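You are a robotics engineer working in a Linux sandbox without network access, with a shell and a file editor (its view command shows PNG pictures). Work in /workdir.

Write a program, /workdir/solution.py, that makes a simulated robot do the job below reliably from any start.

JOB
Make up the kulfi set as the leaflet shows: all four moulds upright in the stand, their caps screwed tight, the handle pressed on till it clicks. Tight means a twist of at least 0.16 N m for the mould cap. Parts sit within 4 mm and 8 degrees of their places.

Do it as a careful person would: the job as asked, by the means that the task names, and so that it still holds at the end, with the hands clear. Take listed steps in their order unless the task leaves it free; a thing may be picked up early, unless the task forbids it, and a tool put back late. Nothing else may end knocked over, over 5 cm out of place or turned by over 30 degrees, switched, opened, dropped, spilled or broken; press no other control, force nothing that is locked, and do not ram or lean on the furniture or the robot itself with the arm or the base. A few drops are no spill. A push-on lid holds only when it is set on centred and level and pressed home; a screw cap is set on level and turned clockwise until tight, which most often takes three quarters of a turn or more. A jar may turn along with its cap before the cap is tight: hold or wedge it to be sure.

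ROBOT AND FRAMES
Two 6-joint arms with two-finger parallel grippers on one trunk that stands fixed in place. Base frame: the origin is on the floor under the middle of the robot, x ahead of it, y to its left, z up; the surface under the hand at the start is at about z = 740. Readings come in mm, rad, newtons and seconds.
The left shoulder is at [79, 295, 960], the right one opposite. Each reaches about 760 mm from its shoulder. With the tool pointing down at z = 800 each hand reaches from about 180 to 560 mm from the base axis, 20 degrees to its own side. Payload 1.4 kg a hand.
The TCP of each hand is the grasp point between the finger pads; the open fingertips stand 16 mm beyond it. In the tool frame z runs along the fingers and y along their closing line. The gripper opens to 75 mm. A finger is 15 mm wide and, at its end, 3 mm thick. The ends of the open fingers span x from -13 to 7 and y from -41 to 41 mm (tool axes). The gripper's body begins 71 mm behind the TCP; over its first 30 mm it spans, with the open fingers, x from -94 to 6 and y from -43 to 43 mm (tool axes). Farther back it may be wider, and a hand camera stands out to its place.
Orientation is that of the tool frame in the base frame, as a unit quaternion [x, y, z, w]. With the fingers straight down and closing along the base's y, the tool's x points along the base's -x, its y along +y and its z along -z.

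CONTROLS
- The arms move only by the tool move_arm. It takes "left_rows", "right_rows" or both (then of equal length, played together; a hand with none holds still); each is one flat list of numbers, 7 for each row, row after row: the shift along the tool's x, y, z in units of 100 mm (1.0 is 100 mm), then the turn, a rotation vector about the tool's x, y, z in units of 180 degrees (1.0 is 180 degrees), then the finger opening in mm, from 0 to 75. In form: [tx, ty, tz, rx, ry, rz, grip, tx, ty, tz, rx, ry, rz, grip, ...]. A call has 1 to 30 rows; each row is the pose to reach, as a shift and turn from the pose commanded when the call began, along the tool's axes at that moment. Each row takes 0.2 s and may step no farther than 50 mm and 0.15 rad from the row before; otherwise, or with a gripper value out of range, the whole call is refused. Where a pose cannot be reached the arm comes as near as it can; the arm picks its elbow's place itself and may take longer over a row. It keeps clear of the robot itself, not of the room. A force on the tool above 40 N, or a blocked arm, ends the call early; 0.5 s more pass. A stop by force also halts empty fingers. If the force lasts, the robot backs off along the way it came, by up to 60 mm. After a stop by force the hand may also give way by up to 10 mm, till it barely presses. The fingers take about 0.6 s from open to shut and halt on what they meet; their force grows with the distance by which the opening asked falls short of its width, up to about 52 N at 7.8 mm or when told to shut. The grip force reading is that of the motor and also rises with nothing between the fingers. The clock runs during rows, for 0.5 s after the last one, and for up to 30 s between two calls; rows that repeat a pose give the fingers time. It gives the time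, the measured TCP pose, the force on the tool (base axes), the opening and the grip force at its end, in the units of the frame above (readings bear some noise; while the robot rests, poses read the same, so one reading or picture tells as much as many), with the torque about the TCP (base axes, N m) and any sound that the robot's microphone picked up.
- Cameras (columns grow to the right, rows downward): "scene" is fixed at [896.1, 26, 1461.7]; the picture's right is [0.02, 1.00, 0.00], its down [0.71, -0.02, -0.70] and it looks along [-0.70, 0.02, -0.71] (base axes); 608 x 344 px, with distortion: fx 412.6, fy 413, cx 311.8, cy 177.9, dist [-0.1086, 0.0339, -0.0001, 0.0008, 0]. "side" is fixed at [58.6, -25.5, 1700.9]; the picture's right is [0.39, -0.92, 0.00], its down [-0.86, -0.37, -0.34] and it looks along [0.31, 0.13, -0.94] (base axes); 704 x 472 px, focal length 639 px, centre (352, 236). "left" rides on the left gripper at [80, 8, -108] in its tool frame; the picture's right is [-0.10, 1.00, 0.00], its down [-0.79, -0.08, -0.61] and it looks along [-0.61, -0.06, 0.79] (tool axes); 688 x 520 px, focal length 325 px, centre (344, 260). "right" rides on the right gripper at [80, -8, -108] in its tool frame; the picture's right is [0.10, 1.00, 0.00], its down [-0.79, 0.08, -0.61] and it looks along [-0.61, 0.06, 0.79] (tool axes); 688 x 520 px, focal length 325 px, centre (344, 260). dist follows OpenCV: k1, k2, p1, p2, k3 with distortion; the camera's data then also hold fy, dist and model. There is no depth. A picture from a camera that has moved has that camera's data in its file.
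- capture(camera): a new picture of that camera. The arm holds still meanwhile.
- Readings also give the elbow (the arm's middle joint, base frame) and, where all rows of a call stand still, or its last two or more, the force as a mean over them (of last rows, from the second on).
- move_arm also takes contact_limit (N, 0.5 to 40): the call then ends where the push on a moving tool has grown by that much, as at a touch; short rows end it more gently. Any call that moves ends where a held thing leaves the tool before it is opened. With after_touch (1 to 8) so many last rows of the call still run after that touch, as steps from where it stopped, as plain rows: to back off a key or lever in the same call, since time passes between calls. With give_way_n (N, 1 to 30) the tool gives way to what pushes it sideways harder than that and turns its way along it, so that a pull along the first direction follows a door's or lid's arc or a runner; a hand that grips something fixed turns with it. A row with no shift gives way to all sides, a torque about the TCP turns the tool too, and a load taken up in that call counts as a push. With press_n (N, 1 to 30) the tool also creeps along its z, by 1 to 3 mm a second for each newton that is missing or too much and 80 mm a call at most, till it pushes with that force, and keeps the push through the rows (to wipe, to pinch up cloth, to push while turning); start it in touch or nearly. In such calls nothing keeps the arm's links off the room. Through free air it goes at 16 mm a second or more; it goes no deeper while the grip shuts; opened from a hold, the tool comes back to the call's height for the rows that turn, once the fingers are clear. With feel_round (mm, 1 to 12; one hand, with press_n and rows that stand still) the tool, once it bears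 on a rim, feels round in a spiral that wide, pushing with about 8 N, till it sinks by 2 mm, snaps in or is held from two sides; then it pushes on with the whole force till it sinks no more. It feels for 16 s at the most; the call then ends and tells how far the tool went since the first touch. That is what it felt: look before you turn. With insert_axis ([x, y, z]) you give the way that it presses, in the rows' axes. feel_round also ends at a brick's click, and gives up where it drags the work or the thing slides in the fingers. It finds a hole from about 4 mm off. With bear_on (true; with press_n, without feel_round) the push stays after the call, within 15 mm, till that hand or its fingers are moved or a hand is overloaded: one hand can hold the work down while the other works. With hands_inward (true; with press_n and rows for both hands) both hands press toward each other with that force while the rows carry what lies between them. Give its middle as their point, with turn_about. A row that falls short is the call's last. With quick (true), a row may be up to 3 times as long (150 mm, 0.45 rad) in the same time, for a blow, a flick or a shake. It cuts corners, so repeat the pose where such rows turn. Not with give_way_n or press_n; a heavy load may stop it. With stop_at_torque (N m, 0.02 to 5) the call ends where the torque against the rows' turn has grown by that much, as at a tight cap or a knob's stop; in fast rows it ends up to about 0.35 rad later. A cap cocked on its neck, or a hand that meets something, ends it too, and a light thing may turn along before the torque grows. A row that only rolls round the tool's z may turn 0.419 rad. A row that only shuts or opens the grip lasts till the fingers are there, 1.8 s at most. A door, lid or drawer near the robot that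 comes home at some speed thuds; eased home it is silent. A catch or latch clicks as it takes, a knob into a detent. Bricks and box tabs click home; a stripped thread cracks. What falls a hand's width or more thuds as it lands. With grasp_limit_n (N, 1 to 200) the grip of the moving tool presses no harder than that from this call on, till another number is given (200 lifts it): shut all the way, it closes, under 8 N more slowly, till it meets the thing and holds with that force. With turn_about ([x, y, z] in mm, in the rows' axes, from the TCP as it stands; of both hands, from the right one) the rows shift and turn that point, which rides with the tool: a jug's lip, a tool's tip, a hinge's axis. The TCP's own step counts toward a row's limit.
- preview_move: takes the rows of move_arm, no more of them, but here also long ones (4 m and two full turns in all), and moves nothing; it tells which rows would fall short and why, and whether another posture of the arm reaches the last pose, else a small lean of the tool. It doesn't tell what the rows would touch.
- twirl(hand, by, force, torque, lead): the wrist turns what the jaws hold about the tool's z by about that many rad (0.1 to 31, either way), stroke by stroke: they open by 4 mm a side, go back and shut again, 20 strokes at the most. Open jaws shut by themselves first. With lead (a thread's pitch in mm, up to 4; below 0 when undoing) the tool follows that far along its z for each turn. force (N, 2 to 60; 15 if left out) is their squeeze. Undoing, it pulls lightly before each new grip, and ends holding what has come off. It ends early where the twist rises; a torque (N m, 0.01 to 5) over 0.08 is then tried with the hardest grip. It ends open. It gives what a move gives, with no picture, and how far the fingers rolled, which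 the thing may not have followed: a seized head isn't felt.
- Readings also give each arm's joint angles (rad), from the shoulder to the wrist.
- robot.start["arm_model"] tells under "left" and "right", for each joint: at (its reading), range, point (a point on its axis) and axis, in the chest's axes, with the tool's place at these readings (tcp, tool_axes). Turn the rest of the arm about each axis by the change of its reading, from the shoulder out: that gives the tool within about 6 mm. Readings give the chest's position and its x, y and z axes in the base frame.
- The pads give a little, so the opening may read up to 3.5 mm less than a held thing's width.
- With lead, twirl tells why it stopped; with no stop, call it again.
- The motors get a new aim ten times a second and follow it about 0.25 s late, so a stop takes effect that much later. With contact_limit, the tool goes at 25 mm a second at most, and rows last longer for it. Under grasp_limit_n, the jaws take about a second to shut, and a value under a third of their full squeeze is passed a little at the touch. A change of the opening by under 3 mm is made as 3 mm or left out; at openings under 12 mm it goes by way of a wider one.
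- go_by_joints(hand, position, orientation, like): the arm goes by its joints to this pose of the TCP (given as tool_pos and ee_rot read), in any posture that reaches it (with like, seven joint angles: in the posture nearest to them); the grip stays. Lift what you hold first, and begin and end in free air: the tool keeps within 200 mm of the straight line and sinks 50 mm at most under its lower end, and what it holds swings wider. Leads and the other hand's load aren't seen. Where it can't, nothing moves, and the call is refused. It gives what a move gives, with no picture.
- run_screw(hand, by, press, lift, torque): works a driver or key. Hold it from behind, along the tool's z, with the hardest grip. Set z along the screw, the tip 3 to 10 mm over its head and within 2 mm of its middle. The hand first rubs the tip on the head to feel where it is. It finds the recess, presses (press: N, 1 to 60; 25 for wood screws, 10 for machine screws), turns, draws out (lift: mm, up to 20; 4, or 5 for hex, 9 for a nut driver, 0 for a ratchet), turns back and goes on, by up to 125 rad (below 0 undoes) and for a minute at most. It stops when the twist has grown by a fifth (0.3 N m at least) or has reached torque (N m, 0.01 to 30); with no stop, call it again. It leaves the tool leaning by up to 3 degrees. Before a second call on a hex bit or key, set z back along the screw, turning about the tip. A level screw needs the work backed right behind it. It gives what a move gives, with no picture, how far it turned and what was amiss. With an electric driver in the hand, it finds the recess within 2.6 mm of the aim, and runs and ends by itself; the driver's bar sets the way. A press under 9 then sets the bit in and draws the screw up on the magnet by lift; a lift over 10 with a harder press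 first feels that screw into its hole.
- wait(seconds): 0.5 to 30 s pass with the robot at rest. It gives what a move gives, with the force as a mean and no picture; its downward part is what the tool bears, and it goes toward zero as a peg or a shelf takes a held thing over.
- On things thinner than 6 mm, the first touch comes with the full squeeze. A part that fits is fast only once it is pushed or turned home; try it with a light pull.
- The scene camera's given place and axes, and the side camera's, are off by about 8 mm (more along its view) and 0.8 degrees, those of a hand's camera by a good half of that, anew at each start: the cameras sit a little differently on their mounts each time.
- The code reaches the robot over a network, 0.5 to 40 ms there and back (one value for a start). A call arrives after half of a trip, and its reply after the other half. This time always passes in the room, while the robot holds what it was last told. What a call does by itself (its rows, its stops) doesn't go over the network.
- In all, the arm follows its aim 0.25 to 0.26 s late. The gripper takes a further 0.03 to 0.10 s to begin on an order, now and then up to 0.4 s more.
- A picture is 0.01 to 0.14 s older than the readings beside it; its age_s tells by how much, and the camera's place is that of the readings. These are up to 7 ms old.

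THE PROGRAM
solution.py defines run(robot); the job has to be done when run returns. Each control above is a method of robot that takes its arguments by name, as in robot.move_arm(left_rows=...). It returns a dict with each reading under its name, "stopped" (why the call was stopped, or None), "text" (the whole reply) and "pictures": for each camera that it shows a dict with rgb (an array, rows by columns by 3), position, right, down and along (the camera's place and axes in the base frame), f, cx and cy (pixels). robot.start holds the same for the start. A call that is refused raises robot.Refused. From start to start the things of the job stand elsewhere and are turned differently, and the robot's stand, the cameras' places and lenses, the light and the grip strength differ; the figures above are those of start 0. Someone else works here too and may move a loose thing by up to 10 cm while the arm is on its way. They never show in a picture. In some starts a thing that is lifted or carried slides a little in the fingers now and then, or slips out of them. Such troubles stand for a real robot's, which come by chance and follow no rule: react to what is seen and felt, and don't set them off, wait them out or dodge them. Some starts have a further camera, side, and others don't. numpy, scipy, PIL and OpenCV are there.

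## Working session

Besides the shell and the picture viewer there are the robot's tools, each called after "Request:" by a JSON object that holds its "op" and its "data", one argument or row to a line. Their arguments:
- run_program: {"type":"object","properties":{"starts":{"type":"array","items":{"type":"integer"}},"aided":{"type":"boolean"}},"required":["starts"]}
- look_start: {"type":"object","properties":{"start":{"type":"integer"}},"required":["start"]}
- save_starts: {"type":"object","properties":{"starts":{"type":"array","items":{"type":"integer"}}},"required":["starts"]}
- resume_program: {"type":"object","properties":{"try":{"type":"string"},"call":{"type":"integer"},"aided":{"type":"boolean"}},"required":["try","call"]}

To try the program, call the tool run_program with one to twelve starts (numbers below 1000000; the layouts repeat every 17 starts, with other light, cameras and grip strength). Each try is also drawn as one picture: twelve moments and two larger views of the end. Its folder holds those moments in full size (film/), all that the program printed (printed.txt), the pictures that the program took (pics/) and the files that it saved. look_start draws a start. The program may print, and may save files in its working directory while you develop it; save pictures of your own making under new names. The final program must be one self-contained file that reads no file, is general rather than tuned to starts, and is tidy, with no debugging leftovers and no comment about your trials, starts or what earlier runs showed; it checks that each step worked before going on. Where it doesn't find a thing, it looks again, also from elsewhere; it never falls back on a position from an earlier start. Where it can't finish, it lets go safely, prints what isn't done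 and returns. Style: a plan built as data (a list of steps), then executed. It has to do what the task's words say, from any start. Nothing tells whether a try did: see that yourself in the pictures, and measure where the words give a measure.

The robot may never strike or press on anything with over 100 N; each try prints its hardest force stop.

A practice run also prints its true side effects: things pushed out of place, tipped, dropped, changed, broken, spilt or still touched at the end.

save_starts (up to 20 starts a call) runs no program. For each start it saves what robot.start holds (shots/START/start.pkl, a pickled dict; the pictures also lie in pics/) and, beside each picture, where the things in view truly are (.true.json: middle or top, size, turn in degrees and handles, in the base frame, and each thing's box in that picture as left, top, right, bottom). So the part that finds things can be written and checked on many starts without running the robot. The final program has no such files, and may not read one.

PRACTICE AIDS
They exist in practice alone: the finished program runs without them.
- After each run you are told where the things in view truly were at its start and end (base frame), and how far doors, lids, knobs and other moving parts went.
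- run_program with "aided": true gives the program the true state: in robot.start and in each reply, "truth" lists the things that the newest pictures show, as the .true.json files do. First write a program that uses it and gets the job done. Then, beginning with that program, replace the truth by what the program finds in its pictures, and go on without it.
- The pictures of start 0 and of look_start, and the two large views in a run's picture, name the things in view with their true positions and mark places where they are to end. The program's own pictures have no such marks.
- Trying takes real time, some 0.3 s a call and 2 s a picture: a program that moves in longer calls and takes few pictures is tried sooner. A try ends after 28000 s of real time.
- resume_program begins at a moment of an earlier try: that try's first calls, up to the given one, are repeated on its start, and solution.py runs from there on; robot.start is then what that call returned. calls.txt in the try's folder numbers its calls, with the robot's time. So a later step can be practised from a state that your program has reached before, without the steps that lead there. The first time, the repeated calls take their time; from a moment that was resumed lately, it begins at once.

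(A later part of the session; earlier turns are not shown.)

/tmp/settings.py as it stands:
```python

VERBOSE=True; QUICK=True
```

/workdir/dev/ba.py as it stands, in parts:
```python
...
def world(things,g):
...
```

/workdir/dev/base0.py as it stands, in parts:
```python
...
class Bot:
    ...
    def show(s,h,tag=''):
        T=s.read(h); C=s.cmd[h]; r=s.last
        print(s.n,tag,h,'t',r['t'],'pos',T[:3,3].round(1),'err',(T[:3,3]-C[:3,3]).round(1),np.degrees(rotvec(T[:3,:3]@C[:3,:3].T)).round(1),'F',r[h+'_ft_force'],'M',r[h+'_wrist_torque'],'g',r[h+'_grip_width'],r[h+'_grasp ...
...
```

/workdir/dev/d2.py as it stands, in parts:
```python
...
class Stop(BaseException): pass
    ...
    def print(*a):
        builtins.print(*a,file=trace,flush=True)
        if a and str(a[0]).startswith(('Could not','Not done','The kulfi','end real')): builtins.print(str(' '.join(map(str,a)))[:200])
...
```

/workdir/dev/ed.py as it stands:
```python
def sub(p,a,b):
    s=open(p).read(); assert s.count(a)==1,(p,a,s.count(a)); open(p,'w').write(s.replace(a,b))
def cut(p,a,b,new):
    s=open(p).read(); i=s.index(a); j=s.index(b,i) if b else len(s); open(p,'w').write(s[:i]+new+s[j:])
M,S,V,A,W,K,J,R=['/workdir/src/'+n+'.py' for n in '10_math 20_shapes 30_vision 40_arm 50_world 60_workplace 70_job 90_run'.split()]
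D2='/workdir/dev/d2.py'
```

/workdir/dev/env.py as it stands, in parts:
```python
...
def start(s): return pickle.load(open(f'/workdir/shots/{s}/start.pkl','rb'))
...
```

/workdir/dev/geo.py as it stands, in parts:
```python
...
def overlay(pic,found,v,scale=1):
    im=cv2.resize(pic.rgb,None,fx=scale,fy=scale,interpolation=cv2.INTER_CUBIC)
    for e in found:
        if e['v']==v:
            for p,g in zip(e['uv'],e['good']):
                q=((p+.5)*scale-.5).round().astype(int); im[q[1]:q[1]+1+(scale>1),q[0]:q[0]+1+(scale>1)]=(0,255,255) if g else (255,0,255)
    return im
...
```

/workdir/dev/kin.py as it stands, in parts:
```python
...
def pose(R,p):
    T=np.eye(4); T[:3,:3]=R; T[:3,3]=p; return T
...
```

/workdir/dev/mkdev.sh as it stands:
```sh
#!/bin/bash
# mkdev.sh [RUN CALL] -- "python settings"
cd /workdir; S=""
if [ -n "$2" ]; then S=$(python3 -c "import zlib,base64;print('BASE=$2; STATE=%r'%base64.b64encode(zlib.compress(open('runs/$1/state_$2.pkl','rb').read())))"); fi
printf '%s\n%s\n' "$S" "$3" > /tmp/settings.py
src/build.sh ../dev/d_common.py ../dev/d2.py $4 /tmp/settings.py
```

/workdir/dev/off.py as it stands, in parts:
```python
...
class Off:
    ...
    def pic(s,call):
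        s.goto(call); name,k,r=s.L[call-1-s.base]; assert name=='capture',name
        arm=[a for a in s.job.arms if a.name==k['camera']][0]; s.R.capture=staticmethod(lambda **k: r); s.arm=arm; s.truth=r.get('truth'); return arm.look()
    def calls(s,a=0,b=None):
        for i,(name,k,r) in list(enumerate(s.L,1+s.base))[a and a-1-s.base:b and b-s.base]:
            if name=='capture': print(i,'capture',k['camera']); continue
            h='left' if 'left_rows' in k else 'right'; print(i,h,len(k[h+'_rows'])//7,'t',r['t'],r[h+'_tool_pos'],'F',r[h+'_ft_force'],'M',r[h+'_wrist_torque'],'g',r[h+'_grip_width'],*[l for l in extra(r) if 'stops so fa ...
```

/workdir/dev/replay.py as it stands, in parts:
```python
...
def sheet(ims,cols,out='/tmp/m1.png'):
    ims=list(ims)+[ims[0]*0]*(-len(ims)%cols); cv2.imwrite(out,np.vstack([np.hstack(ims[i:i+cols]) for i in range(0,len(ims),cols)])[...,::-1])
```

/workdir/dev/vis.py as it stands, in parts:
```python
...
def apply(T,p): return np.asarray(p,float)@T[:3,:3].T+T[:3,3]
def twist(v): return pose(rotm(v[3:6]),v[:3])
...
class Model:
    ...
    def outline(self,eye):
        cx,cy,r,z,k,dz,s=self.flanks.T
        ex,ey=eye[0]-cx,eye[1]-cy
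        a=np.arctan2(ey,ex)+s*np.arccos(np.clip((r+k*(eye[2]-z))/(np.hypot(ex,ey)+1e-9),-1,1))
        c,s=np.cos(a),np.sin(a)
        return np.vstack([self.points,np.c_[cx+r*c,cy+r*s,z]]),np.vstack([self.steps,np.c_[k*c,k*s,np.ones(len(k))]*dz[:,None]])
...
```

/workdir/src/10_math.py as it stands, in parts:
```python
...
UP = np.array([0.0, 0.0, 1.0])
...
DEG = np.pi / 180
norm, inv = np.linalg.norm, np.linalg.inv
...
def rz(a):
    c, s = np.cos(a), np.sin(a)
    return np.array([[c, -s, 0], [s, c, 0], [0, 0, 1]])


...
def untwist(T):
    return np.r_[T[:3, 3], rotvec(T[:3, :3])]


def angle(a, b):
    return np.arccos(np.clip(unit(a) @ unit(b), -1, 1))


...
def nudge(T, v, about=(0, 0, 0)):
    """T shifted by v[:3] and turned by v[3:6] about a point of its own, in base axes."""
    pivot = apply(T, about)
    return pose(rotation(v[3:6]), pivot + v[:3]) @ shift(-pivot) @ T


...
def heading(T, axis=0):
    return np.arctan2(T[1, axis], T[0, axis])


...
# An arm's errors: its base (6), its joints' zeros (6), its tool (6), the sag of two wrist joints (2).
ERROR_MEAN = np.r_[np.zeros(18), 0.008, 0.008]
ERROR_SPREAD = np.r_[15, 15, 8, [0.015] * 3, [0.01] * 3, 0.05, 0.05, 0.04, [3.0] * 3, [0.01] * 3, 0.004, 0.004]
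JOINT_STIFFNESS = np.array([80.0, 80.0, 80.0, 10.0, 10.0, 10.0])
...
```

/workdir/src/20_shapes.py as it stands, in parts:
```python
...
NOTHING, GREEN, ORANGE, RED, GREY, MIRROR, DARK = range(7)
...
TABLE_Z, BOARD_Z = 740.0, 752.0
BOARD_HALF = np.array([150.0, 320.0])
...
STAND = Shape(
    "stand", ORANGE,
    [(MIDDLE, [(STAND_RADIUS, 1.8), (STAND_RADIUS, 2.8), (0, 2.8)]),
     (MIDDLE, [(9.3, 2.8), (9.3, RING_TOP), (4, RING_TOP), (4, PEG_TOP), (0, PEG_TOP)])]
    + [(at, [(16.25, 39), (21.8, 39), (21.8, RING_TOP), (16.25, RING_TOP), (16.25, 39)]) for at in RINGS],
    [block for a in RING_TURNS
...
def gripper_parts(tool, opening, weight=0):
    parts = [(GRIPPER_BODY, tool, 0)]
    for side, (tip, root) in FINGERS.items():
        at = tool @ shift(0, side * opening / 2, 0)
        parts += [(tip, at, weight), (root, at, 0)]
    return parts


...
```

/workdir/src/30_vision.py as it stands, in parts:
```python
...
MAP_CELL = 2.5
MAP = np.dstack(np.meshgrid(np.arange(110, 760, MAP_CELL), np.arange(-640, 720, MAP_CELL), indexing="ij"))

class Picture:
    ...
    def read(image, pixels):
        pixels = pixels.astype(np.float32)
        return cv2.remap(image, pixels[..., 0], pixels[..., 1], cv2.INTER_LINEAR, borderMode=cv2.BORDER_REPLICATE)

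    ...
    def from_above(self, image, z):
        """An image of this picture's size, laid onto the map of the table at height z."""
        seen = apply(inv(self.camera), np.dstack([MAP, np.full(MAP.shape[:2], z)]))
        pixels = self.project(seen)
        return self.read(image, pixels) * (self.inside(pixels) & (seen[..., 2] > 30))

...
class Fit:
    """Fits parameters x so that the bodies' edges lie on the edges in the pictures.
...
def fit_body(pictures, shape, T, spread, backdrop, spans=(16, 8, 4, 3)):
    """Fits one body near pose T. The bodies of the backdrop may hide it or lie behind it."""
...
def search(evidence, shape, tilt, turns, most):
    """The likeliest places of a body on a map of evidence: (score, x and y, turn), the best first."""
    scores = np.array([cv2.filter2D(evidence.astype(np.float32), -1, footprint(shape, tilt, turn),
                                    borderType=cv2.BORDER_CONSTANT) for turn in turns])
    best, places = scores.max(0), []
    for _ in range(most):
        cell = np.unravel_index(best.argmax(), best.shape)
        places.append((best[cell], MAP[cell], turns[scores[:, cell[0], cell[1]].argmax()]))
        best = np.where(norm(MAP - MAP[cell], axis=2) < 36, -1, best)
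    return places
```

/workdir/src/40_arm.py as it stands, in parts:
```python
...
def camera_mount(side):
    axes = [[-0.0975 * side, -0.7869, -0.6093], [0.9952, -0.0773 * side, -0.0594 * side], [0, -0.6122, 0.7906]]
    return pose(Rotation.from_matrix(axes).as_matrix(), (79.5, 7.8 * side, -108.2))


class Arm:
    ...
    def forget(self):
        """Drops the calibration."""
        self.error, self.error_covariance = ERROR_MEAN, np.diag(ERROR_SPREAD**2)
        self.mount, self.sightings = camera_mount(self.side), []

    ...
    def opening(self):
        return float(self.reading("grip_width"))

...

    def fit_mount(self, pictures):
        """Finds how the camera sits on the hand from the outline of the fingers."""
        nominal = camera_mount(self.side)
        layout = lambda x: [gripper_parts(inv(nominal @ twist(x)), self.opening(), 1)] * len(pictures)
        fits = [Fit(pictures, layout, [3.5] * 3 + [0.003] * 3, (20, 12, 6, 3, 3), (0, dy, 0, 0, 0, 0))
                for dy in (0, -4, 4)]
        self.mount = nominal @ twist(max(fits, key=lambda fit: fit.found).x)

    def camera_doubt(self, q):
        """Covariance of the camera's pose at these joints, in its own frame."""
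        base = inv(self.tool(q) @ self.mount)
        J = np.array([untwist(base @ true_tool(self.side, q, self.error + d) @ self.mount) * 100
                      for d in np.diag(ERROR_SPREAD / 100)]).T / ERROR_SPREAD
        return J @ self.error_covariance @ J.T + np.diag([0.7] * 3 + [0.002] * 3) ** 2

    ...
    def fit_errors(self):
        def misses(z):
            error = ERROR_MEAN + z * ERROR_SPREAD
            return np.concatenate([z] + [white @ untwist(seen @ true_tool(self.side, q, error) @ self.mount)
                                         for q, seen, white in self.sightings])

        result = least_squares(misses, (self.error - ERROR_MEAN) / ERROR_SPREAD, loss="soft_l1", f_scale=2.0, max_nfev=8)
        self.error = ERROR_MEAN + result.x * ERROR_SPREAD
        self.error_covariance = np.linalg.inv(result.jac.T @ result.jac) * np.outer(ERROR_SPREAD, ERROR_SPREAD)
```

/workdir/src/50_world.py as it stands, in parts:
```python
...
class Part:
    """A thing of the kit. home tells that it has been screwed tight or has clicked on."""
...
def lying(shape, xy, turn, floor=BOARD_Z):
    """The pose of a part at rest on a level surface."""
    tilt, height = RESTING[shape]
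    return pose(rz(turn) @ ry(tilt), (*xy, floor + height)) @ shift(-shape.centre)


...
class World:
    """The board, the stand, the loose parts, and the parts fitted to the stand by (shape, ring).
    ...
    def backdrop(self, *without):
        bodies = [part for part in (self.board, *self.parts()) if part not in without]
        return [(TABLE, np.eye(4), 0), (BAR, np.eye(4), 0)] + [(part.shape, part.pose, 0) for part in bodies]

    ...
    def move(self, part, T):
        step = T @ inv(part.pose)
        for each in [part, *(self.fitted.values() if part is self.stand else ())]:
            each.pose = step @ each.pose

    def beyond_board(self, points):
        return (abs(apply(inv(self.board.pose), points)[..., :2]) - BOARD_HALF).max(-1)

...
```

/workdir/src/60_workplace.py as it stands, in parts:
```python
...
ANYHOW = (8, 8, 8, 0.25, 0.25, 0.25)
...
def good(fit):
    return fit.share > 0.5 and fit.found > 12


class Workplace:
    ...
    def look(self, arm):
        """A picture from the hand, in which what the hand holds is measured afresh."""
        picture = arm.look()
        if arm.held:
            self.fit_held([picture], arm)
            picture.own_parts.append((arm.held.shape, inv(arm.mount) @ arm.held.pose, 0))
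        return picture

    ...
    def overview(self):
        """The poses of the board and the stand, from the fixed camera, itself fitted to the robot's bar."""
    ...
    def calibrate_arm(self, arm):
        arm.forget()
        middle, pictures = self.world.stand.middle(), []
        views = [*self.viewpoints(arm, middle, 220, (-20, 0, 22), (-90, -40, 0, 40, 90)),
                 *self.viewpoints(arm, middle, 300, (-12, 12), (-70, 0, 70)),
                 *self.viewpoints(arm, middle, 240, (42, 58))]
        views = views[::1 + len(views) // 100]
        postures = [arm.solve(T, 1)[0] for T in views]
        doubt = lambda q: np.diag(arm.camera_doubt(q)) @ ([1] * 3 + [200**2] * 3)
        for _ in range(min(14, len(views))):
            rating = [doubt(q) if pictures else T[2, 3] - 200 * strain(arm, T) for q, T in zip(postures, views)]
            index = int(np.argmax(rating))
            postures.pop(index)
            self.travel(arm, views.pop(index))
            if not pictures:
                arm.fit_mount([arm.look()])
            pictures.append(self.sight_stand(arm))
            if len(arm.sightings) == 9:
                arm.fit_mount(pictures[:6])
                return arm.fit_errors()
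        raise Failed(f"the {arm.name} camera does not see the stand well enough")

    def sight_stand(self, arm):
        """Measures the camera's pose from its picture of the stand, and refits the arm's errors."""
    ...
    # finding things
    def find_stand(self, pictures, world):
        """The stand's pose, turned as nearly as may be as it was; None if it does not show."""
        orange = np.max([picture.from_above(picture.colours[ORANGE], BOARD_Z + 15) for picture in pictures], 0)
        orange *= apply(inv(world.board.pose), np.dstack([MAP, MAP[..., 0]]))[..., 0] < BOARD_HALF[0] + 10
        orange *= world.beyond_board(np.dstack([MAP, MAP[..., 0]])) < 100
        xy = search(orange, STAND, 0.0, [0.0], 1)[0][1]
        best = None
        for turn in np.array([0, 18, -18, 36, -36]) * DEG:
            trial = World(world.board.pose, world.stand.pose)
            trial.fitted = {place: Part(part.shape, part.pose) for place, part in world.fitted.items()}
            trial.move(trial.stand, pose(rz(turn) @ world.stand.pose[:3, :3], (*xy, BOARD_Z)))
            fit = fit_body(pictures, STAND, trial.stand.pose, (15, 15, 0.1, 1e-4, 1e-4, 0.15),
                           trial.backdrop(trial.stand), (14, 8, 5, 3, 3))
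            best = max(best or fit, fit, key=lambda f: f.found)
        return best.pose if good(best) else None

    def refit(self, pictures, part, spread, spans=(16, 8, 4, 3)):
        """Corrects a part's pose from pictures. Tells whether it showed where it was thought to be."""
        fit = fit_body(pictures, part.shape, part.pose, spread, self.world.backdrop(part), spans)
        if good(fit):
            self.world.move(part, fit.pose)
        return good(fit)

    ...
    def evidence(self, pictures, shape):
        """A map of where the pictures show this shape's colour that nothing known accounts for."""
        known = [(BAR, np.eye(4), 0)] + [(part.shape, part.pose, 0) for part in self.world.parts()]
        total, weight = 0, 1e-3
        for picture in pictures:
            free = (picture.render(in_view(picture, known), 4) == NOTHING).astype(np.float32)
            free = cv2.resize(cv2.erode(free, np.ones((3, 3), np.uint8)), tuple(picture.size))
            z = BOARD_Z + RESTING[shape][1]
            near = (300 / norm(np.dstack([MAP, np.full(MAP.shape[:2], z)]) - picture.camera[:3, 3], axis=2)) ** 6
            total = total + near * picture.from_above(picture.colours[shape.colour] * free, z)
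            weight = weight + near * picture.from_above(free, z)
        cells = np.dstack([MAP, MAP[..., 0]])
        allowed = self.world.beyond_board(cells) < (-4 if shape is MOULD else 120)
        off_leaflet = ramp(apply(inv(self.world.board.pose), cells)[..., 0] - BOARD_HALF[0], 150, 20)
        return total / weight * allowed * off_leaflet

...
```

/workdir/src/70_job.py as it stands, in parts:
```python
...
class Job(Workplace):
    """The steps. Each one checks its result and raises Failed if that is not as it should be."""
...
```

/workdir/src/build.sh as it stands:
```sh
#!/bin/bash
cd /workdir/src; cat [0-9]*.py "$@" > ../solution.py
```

```bash
cd /workdir && python3 - <<'E'
exec(open('dev/ed.py').read())
sub(M,"""ERROR_MEAN = np.r_[np.zeros(18), 0.008, 0.008]
ERROR_SPREAD = np.r_[15, 15, 8, [0.015] * 3, [0.01] * 3, 0.05, 0.05, 0.04, [3.0] * 3, [0.01] * 3, 0.004, 0.004]""",
"""ERROR_MEAN = np.r_[np.zeros(12), 2.3, 0, 2.0, np.zeros(3), 0.008, 0.008]
ERROR_SPREAD = np.r_[15, 15, 8, [0.015] * 3, [0.01] * 3, 0.05, 0.05, 0.04, 4, 4, 5, [0.01] * 3, 0.004, 0.004]""")
cut(A,"    def fit_mount(","    def camera_doubt",'''    def fit_mount(self, pictures):
        """Tells the tool's errors from the camera mount's, which sightings only give together, by the fingers' outline."""
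        both = twist(self.error[12:18]) @ self.mount
        likely = inv(twist(ERROR_MEAN[12:18])) @ both
        layout = lambda x: [gripper_parts(inv(likely @ twist(x)), self.opening(), 1)] * len(pictures)
        self.mount = likely @ twist(Fit(pictures, layout, [1.0] * 3 + [0.003] * 3, (8, 5, 3, 3)).x)
        self.error[12:18] = untwist(both @ inv(self.mount))

''')
sub(A,'f_scale=2.0, max_nfev=8)','f_scale=2.0, max_nfev=12)')
sub(K,"""            if not pictures:
                arm.fit_mount([arm.look()])
""","")
sub(K,"""                arm.fit_mount(pictures[:6])
                return arm.fit_errors()
""","""                return arm.fit_mount(pictures[:6])
""")
E
cat > /tmp/a.py <<'E'
exec(open('/workdir/dev/off.py').read())
import glob,os
for run in ['037_start43','037_start49','037_start50','036_start38']:
    st=sorted(int(f.split('_')[-1][:-4]) for f in glob.glob(f'/workdir/runs/{run}/state_*.pkl'))
    o=Off(run,st[1]); job=o.job
    for arm in job.arms:
        ms=lambda: untwist(inv(camera_mount(arm.side))@arm.mount)*[1,1,1,57.3,57.3,57.3]
        print(run,arm.name,'old',ms(),arm.error[12:15]); arm.forget()
        caps=[i+1 for i,(n,k,r) in enumerate(o.L[:st[1]]) if n=='capture' and k['camera']==arm.name]
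        pics=[]
        for c in caps[1:]:
            o.pic(c); pics.append(job.sight_stand(arm))
        arm.fit_mount(pics[:6]); print('                new',len(arm.sightings),ms(),arm.error[12:15])
E
python3 /tmp/a.py
cat > /tmp/b.py <<'E'
exec(open('/workdir/dev/off.py').read())
o=Off('037_start41',91); job=o.job; world=o.world
pics=[o.pic(i+1) for i,(n,k,r) in enumerate(o.L) if n=='capture' and 91<=i<122]
print(len(pics),world.stand.pose)
orange = np.max([picture.from_above(picture.colours[ORANGE], BOARD_Z + 15) for picture in pics[:6]], 0)
print(search(orange, STAND, 0.0, [0.0], 1))
for t in (0,18,-18,36,-36):
    f=fit_body(pics[:6],STAND,pose(rz(t*DEG),(*search(orange, STAND, 0.0, [0.0], 1)[0][1],752)),(15, 15, 0.1, 1e-4, 1e-4, 0.15),world.backdrop(world.stand),(14, 8, 5, 3, 3)); print(f.pose[:3,3],heading(f.pose)/DEG,f.found,f.share)
    g=fit_body(pics[:6],STAND,f.pose,ANYHOW,world.backdrop(world.stand),(14, 8, 5, 3, 3)); print('   ',g.pose[:3,3],heading(g.pose)/DEG,angle(g.pose[:3,2],UP)/DEG,g.found,g.share)
sheet([overlay(p,[(STAND,g.pose,1)]) for p in (pics[0],pics[3])],2)
o.calls(84,91)
E
python3 /tmp/b.py
```

```text
037_start43 left old [-1.2  1.2 15.4  0.   0.1  0.1] [ 2.1 -0.7 10.1]
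                new 9 [-1.7  1.3 15.4  0.1  0.3  0.1] [2.4 0.1 2. ]
037_start43 right old [ 0.1  3.   1.9 -0.1 -0.   0.1] [ 1.8 -0.1  0.8]
                new 9 [-0.1  3.2  1.8  0.   0.1  0.1] [ 1.8 -0.2  0.9]
037_start49 left old [-1.2 -3.7 10.3 -0.2 -0.  -0.2] [ 1.9 -0.   1.9]
                new 9 [-0.9 -3.8 10.3 -0.2 -0.1 -0.1] [2.  0.1 1.8]
037_start49 right old [ 2.   2.7 -5.5 -0.1 -0.1 -0.1] [2.1 0.  1.9]
                new 9 [ 2.   2.9 -5.5  0.  -0.1 -0.1] [2.1 0.  2.1]
037_start50 left old [ 0.   2.6 -1.4 -0.1 -0.  -0.1] [ 2.3 -0.3  0.1]
                new 9 [ 0.1  2.8 -1.6  0.  -0.1 -0.1] [ 2.2 -0.3  0.5]
037_start50 right old [ 1.7  2.3  6.9 -0.2  0.1  0.3] [ 2.1 -0.3  0.8]
                new 9 [ 0.7  2.   6.9 -0.3  0.5  0.2] [ 2.2 -0.3  0.8]
036_start38 left old [-3.4 -0.3 -3.  -0.1 -0.2 -0.5] [ 2.3 -0.4  2.8]
                new 9 [-3.  -0.2 -2.9 -0.1 -0.4 -0.6] [ 2.3 -0.1  3. ]
036_start38 right old [-2.2 -2.7  5.3  0.1  0.1  0.3] [2.1 0.1 1.9]
                new 9 [-2.7 -2.2  5.4  0.4  0.3  0.3] [2.1 0.  1.7]
14 [[  1.    0.   -0.  465.2]
 [ -0.    1.    0.    5. ]
 [  0.   -0.    1.  752.2]
 [  0.    0.    0.    1. ]]
[(np.float32(0.47215876), array([ 707.5, -147.5]), 0.0)]
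[ 728.1 -138.7  752. ] -0.6053369578879374 88.51911480518827 0.16796806311728577
    [ 734.5 -133.1  751. ] -0.1333179614545019 3.809018341622198 109.82026770651578 0.21892034202223865
[ 726.4 -142.3  752. ] 18.307996568371333 69.00430427902869 0.12982303897133277
    [ 729.4 -134.2  753.7] 20.95025099176963 1.506979078376524 96.46017021977244 0.18758200683455203
[ 728.2 -138.3  752. ] -13.799359796189991 78.81464399752983 0.15113448565357535
    [ 736.2 -131.9  751.8] -19.661959309899792 4.079929874932437 126.93395434536265 0.25108701900501335
[ 727.8 -138.7  752. ] 39.84041255343107 85.5547497979136 0.16784890192568927
    [ 727.8 -133.6  753.4] 41.94567919273972 5.002268010079192 99.6679530067253 0.19483463006379328
[ 729.6 -135.5  752. ] -34.81256315736341 96.75327475389261 0.19596163109668296
    [ 734.  -131.   750.2] -34.29741449864814 3.1365682005410718 119.12940882870498 0.24385097667885464
84 left 3 t 196.9 [462.1, 3.1, 815.7] F [0.2, -1.1, 0.5] M [0.02, 0.03, 0.0] g 7.8
85 left 7 t 198.8 [464.4, 3.0, 865.3] F [-2.4, 0.5, -2.8] M [-0.03, -0.05, 0.04] g 7.8
86 left 8 t 200.9 [397.1, 0.6, 865.9] F [-0.4, 0.7, 0.3] M [0.01, -0.02, 0.0] g 0.0 stopped in row 6 (left hand): the held thing left the tool; the commanded pose is now the measured oneTraceback (most recent call last):
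  File "/tmp/b.py", line 11, in <module>
    o.calls(84,91)
    ~~~~~~~^^^^^^^
  File "<string>", line 18, in calls
KeyError: 'right_rows'
```

View /tmp/m1.png

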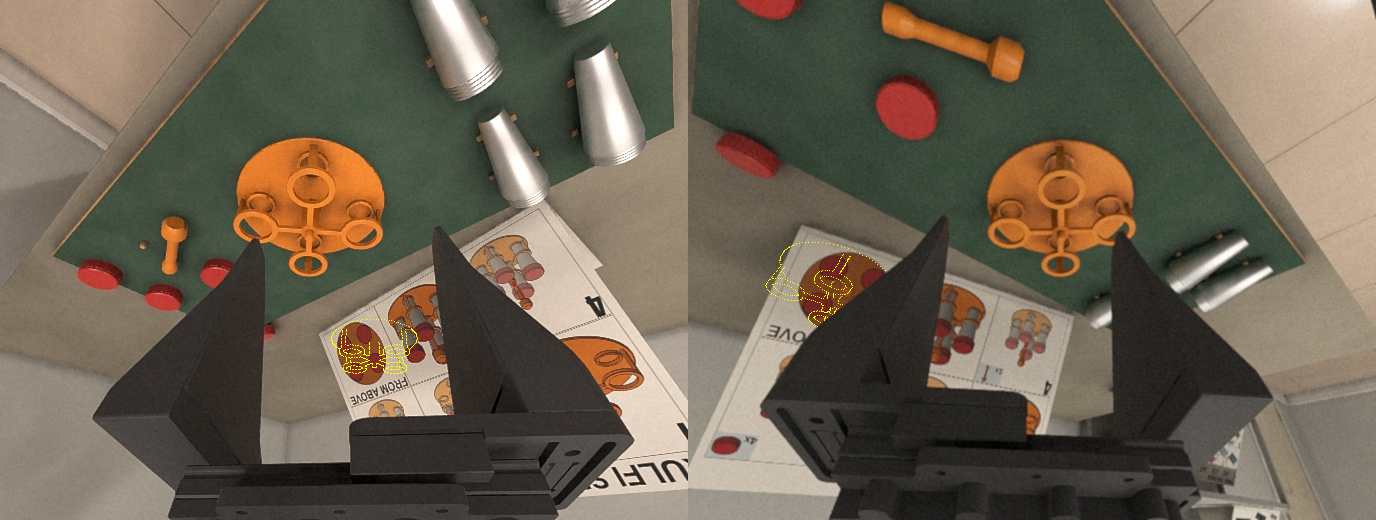

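```bash
cd /workdir && cat > /tmp/b.py <<'E'
exec(open('/workdir/dev/off.py').read())
o=Off('037_start41',91); job=o.job; world=o.world
pics=[o.pic(i+1) for i,(n,k,r) in enumerate(o.L) if n=='capture' and 91<=i<122]
for P_ in (pics[:6],pics):
    orange = np.max([picture.from_above(picture.colours[ORANGE], BOARD_Z + 15) for picture in P_], 0)
    orange *= apply(inv(world.board.pose), np.dstack([MAP, MAP[..., 0]]))[..., 0] < BOARD_HALF[0] + 10
    orange *= world.beyond_board(np.dstack([MAP, MAP[..., 0]])) < 100
    print(search(orange, STAND, 0.0, [0.0], 3))
cv2.imwrite('/tmp/m1.png',orange*255)
E
python3 /tmp/b.py
```

```text
[(np.float32(0.46891168), array([427.5,  35. ]), 0.0), (np.float32(0.43942523), array([430., -25.]), 0.0), (np.float32(0.42851204), array([400.,  -5.]), 0.0)]
[(np.float32(0.47523776), array([427.5,  37.5]), 0.0), (np.float32(0.44498304), array([427.5, -27.5]), 0.0), (np.float32(0.41684848), array([397.5,  -7.5]), 0.0)][ WARN:0@2.379] global loadsave.cpp:1063 imwrite_ Unsupported depth image for selected encoder is fallbacked to CV_8U.
```

View /tmp/m1.png

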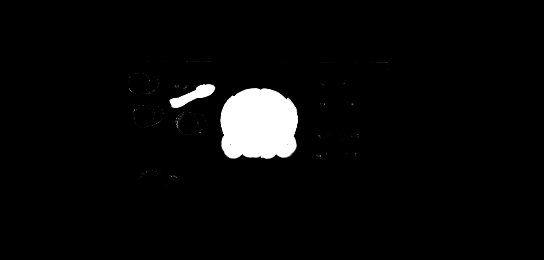

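```bash
cd /workdir && grep -v presence runs/037_start46/trace.txt | head -40 | cut -c1-200; grep -v presence runs/037_start47/trace.txt | head -18 | cut -c1-200
python3 - <<'E'
exec(open('dev/ed.py').read())
cut(K,"    def find_stand(","    def refit(",'''    def find_stand(self, pictures, world):
        """The stand's pose, turned as nearly as may be as it was; None if it does not show."""
        orange = np.max([picture.from_above(picture.colours[ORANGE], BOARD_Z + 15) for picture in pictures], 0)
        orange *= apply(inv(world.board.pose), MAP)[..., 0] < BOARD_HALF[0] + 40
        orange = cv2.GaussianBlur(orange * (world.beyond_board(MAP) < 100), (0, 0), 45 / MAP_CELL)
        xy, best = MAP[np.unravel_index(orange.argmax(), orange.shape)][:2], None
        pictures = sorted(pictures, key=lambda picture: norm(picture.camera[:2, 3] - xy))[:4]
        for offset in (0, 0), (-22, 0), (22, 0), (0, 22), (0, -22):
            for turn in np.array([0, 18, -18, 36, -36]) * DEG:
                trial = World(world.board.pose, world.stand.pose)
                trial.fitted = {place: Part(part.shape, part.pose) for place, part in world.fitted.items()}
                trial.move(trial.stand, lying(STAND, xy + offset, heading(world.stand.pose) + turn))
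                fit = fit_body(pictures, STAND, trial.stand.pose, (15, 15, 0.1, 1e-4, 1e-4, 0.15),
                               trial.backdrop(trial.stand), (16, 14, 8, 5, 3, 3))
                best = max(best or fit, fit, key=lambda f: f.found)
            if best.share > 0.7:
                break
        return best.pose if good(best) else None

''')
sub(V,'''MAP = np.dstack(np.meshgrid(np.arange(110, 760, MAP_CELL), np.arange(-640, 720, MAP_CELL), indexing="ij"))''',
 '''MAP = np.dstack(np.meshgrid(np.arange(110, 760, MAP_CELL), np.arange(-640, 720, MAP_CELL), 0, indexing="ij"))''')
sub(V,"np.dstack([MAP, np.full(MAP.shape[:2], z)])","MAP + z * UP")
sub(V,"places.append((best[cell], MAP[cell],","places.append((best[cell], MAP[cell][:2],")
sub(K,"np.dstack([MAP, np.full(MAP.shape[:2], z)])","MAP + z * UP")
sub(K,"""        cells = np.dstack([MAP, MAP[..., 0]])
        allowed = self.world.beyond_board(cells)""","""        allowed = self.world.beyond_board(MAP)""")
sub(K,"board.pose), cells)","board.pose), MAP)")
E
cat > /tmp/b.py <<'E'
exec(open('/workdir/dev/off.py').read())
import glob,os
rng=np.random.default_rng(0)
for run,a,b in (('037_start41',91,104),('036_start36',449,463),('036_start37',181,194)):
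    o=Off(run,a); job=o.job; world=o.world; world.loose=[]
    pics=[o.pic(i+1) for i,(n,k,r) in enumerate(o.L) if n=='capture' and a<=i<b]; T0=world.stand.pose
    print(run,len(pics),T0[:3,3],heading(T0)/DEG)
    for i in range(2):
        world.move(world.stand,nudge(T0,np.r_[rng.uniform(-70,70,2),0,0,0,rng.uniform(-.6,.6)])); t=time.time()
        T=job.find_stand(pics,world); print('  ',T is not None and (T[:3,3],heading(T)/DEG),time.time()-t)
for d in sorted(glob.glob('/workdir/runs/03[567]_start*')):
    L=pickle.load(open(d+'/log.pkl','rb')); r=[r for n,k,r in L if n=='capture' and k['camera']=='scene'][0]; p=r['pictures']['scene']; p['rgb']=cv2.imdecode(p['rgb'],1)[...,::-1].copy()
    class R: start=start(0); capture=staticmethod(lambda **k: r)
    t=time.time(); b,s=Job(R).overview(); print(os.path.basename(d),b[:2,3],s[:2,3],'%.1f %.1f'%(heading(s)/DEG,time.time()-t))
E
python3 /tmp/b.py
```

```text
#0 == calibrate the arms  (real 0, busy 0, t 0)
     #22 calibrated left [-4.7  4.4  1.8] [ 0.3  0.1  0.2 -0.1  0.1 -0.3 -0.6 -1.2  1.7] [ 1.8 -0.1  1.4] [-0.1  0.3 -0.1  0.5  0.5]
     #43 calibrated right [-0.8  2.8  1.4] [-0.2 -0.3  0.   0.  -0.1  0.3 -0.1  0.4 -1.1] [2.3 0.1 2. ] [-0.   0.2 -0.1  0.5  0.5]
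#46 == find the parts  (real 112, busy 93, t None)
     #59 fitted []
        stand [514.2   7.1 779.9] tilt 0.1 dir -35 | true [515.0, 5.0, 779.0] tilt 0 off [-0.8  2.1  0.9]
        cap [ 383.4 -126.9  759.3] tilt 0.0 dir 99 | true [384.0, -128.0, 760.0] tilt 0 off [-0.6  1.1 -0.7]
        cap [ 528.7 -229.2  760.1] tilt 0.0 dir 139 | true [529.0, -231.0, 760.0] tilt 0 off [-0.3  1.8  0.1]
        cap [367.3 -42.  759.1] tilt 0.0 dir 108 | true [368.0, -43.0, 760.0] tilt 0 off [-0.7  1.  -0.9]
        cap [ 368.2 -304.9  759.2] tilt 0.0 dir -77 | true [369.0, -305.0, 760.0] tilt 0 off [-0.8  0.1 -0.8]
        handle [ 427.3 -232.8  762.6] tilt 87.3 dir 100 | true [428.0, -233.0, 763.0] tilt 87 off [-0.7  0.2 -0.4]
        mould [398.9 197.1 767.3] tilt 82.9 dir -1 | true [398.0, 195.0, 768.0] tilt 83 off [ 0.9  2.1 -0.7]
        mould [398.9 273.3 767.7] tilt 83.0 dir 0 | true [398.0, 270.0, 768.0] tilt 83 off [ 0.9  3.3 -0.3]
        mould [533.8 271.7 768.1] tilt 83.0 dir -0 | true [533.0, 270.0, 768.0] tilt 83 off [0.8 1.7 0.1]
        mould [532.8 196.6 768.6] tilt 83.0 dir -0 | true [533.0, 195.0, 768.0] tilt 83 off [-0.2  1.6  0.6]
#59 == bring the stand within reach  (real 135, busy 110, t None)
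#61 FAILED at ['bring_stand', '<genexpr>', 'set_aside', 'take', 'f', 'relocate']
Could not bring the stand within reach: the cap is not where it was.
#64 == find the parts  (real 146, busy 119, t 151.8)
     #78 fitted []
        stand [514.4   7.  779.6] tilt 0.1 dir -10 | true [515.0, 5.0, 779.0] tilt 0 off [-0.6  2.   0.6]
        cap [ 383.1 -127.3  759.3] tilt 0.0 dir 111 | true [384.0, -128.0, 760.0] tilt 0 off [-0.9  0.7 -0.7]
        cap [ 528.7 -229.7  759.1] tilt 0.0 dir 121 | true [529.0, -231.0, 760.0] tilt 0 off [-0.3  1.3 -0.9]
        cap [ 367.5 -304.6  759.8] tilt 0.0 dir 151 | true [369.0, -305.0, 760.0] tilt 0 off [-1.5  0.4 -0.2]
        cap [387.8  34.5 760. ] tilt 0.0 dir 91 | true [388.0, 33.0, 760.0] tilt 0 off [-0.2  1.5 -0. ]
        handle [ 428.1 -232.6  762.7] tilt 87.3 dir 99 | true [429.0, -233.0, 764.0] tilt 87 off [-0.9  0.4 -1.3]
        mould [399.  197.5 766.8] tilt 82.9 dir -0 | true [398.0, 195.0, 768.0] tilt 83 off [ 1.   2.5 -1.2]
        mould [398.6 273.2 767.6] tilt 83.0 dir 0 | true [398.0, 270.0, 768.0] tilt 83 off [ 0.6  3.2 -0.4]
        mould [533.  271.8 768.5] tilt 83.0 dir 0 | true [533.0, 270.0, 768.0] tilt 83 off [-0.   1.8  0.5]
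        mould [532.8 196.9 768.2] tilt 83.0 dir 0 | true [533.0, 195.0, 768.0] tilt 83 off [-0.2  1.9  0.2]
#78 == bring the stand within reach  (real 172, busy 138, t None)
     #80 seen cap [387.   35.3 760.5] tilt 0.0 dir -160 | true [388.0, 33.0, 760.0] tilt 0 off [-1.   2.3  0.5]
     #81 settle 1.1 [387.   35.2 792.9] trim [0. 0. 0. 0. 0. 0.]
     #84 settle 1.9 [387.   35.3 770.9] trim [ 0.6  0.1 -4.2  0.1  0.7  0.9]
     #85 shut cap right 46.5 55.7 [388.   36.7 773.7] z [  0.3   0.4 -90. ]
     #87 held cap [388.1  36.9 807.7] tilt 1.4 dir 46 | true [389.0, 35.0, 807.0] tilt 0 off [-0.9  1.9  0.7] in tool [-0.2  0.2 11.6] [ -0.4   1.  -57.3]
     #89 held cap [ 354.2 -242.7  794. ] tilt 1.0 dir 20 | true [355.0, -242.0, 794.0] tilt 1 off [-0.8 -0.7 -0. ] in tool [-0.2  0.2 11.7] [ -0.8   0.5 -57.3]
     #90 settle 1.1 [ 354.6 -243.   783.7] trim [0. 0. 0. 0. 0. 0.]
     #95 seen cap [ 352.7 -243.6  760.2] tilt 0.0 dir -72 | true [355.0, -243.0, 760.0] tilt 0 off [-2.3 -0.6  0.2]
     #98 seen stand [515.5   6.3 780.4] tilt 0.1 dir 155 | true [515.0, 5.0, 779.0] tilt 0 off [0.5 1.3 1.4]
#0 == calibrate the arms  (real 0, busy 0, t 0)
     #23 calibrated left [ 6.7 -0.3  1.4] [ 0.  -0.2 -0.7  0.3  0.1  0.1  1.   2.6  2.2] [ 2.4 -0.3  1.7] [ 0.2  0.4 -0.1  0.3  0.4]
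     #43 calibrated right [-2.2 -2.3  1.8] [-0.4 -0.4 -0.6 -0.2  0.4 -0.  -0.2 -1.9 -0.6] [2.3 0.2 1.5] [-0.2 -0.  -0.   0.3  0.5]
#46 == find the parts  (real 117, busy 92, t None)
     #59 fitted []
        stand [414.8   3.2 779. ] tilt 0.1 dir -48 | true [415.0, 5.0, 779.0] tilt 0 off [-0.2 -1.8 -0. ]
        cap [ 343.3 -323.5  756.2] tilt 24.2 dir -97 | true [345.0, -321.0, 759.0] tilt 27 off [-1.7 -2.5 -2.8]
        cap [ 377.2 -135.6  759.7] tilt 0.0 dir 151 | true [378.0, -134.0, 760.0] tilt 0 off [-0.8 -1.6 -0.3]
        cap [ 416.9 -250.1  759.4] tilt 0.0 dir -39 | true [418.0, -248.0, 760.0] tilt 0 off [-1.1 -2.1 -0.6]
        cap [270.1 -46.9 759.5] tilt 0.0 dir 85 | true [271.0, -46.0, 760.0] tilt 0 off [-0.9 -0.9 -0.5]
        handle [ 261.9 -217.3  762.9] tilt 87.3 dir -39 | true [263.0, -215.0, 763.0] tilt 87 off [-1.1 -2.3 -0.1]
        mould [299.3 270.7 768.5] tilt 83.0 dir -0 | true [298.0, 270.0, 768.0] tilt 83 off [1.3 0.7 0.5]
        mould [299.  196.  768.6] tilt 83.0 dir 0 | true [298.0, 195.0, 768.0] tilt 83 off [1.  1.  0.6]
        mould [435.2 268.3 768.1] tilt 83.0 dir -1 | true [433.0, 270.0, 768.0] tilt 83 off [ 2.2 -1.7  0.1]
        mould [434.8 193.3 767.7] tilt 83.0 dir -1 | true [433.0, 195.0, 768.0] tilt 83 off [ 1.8 -1.7 -0.3]
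#59 == stand mould 1 upright  (real 139, busy 109, t None)
     #62 seen mould [297.1 270.1 769.3] tilt 83.1 dir -0 | true [298.0, 270.0, 768.0] tilt 83 off [-0.9  0.1  1.3]
     #63 settle 1.3 [340.2 269.7 799.7] trim [0. 0. 0. 0. 0. 0.]
037_start41 6 [465.2   5.  752.2] -0.2619847280785671
   (array([416.7,   5.8, 751.9]), np.float64(-0.5238134589329377)) 1.3426790237426758
   (array([416.7,   5.8, 751.9]), np.float64(-0.4914235666535965)) 1.296943187713623
036_start36 6 [386.2   8.6 753.1] -1.8349797530092689
   (array([387.1,   7.4, 752. ]), np.float64(-1.1020332754564819)) 1.5480732917785645
   (array([387.1,   7.4, 752. ]), np.float64(-1.1176694260827447)) 1.5854110717773438
036_start37 6 [393.    1.3 751.4] 0.9497357290528898
   (array([391.9,   1.3, 752. ]), np.float64(-0.40001376454173837)) 1.5672972202301025
   (array([391.9,   1.3, 752. ]), np.float64(-0.3824368033818705)) 1.4884610176086426
035_start18 [466.6 106.4] [516.8 106.5] -0.0 1.1
035_start23 [415.4  54.1] [465.8  52.9] -0.1 0.7
035_start31 [465.4   5.8] [515.7   5.9] 0.1 0.6
036_start35 [465.1 106. ] [514.7 105.7] -0.1 0.7
036_start36 [361.9  55.6] [413.5  56. ] -0.1 0.6
036_start37 [364.7 105.3] [414.8 106.3] 0.0 0.6
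036_start38 [466.1 106.2] [516.3 106.3] -0.8 0.7
037_start39 [465.7  54.8] [514.9  55.2] 0.1 0.7
037_start41 [415.4   5.5] [465.8   5.1] -0.3 0.7
037_start42 [365.5 105.2] [416.1 105. ] -0.2 0.7
037_start43 [415.  105.3] [465.5 104.8] -0.1 0.7
037_start45 [416.5 -48. ] [466.3 -49. ] -0.2 0.6
037_start46 [464.7   6.2] [514.9   6.4] 0.0 0.8
037_start47 [365.7   4.1] [416.    3.3] -0.3 0.7
037_start49 [415.2  55.8] [465.5  56.4] 0.2 0.7
037_start50 [314.1 -45.4] [365.5 -44.5] 0.0 0.7
```

```bash
cd /workdir
rm -rf runs/00* runs/01[0-5]* ; dev/mkdev.sh "" "" "VERBOSE=True" && python3 -c "import solution"; df -h /workdir | tail -1; du -sh runs
```

```text
/dev/vda        252G  3.0G   79G   4% /
1.6G	runs
```

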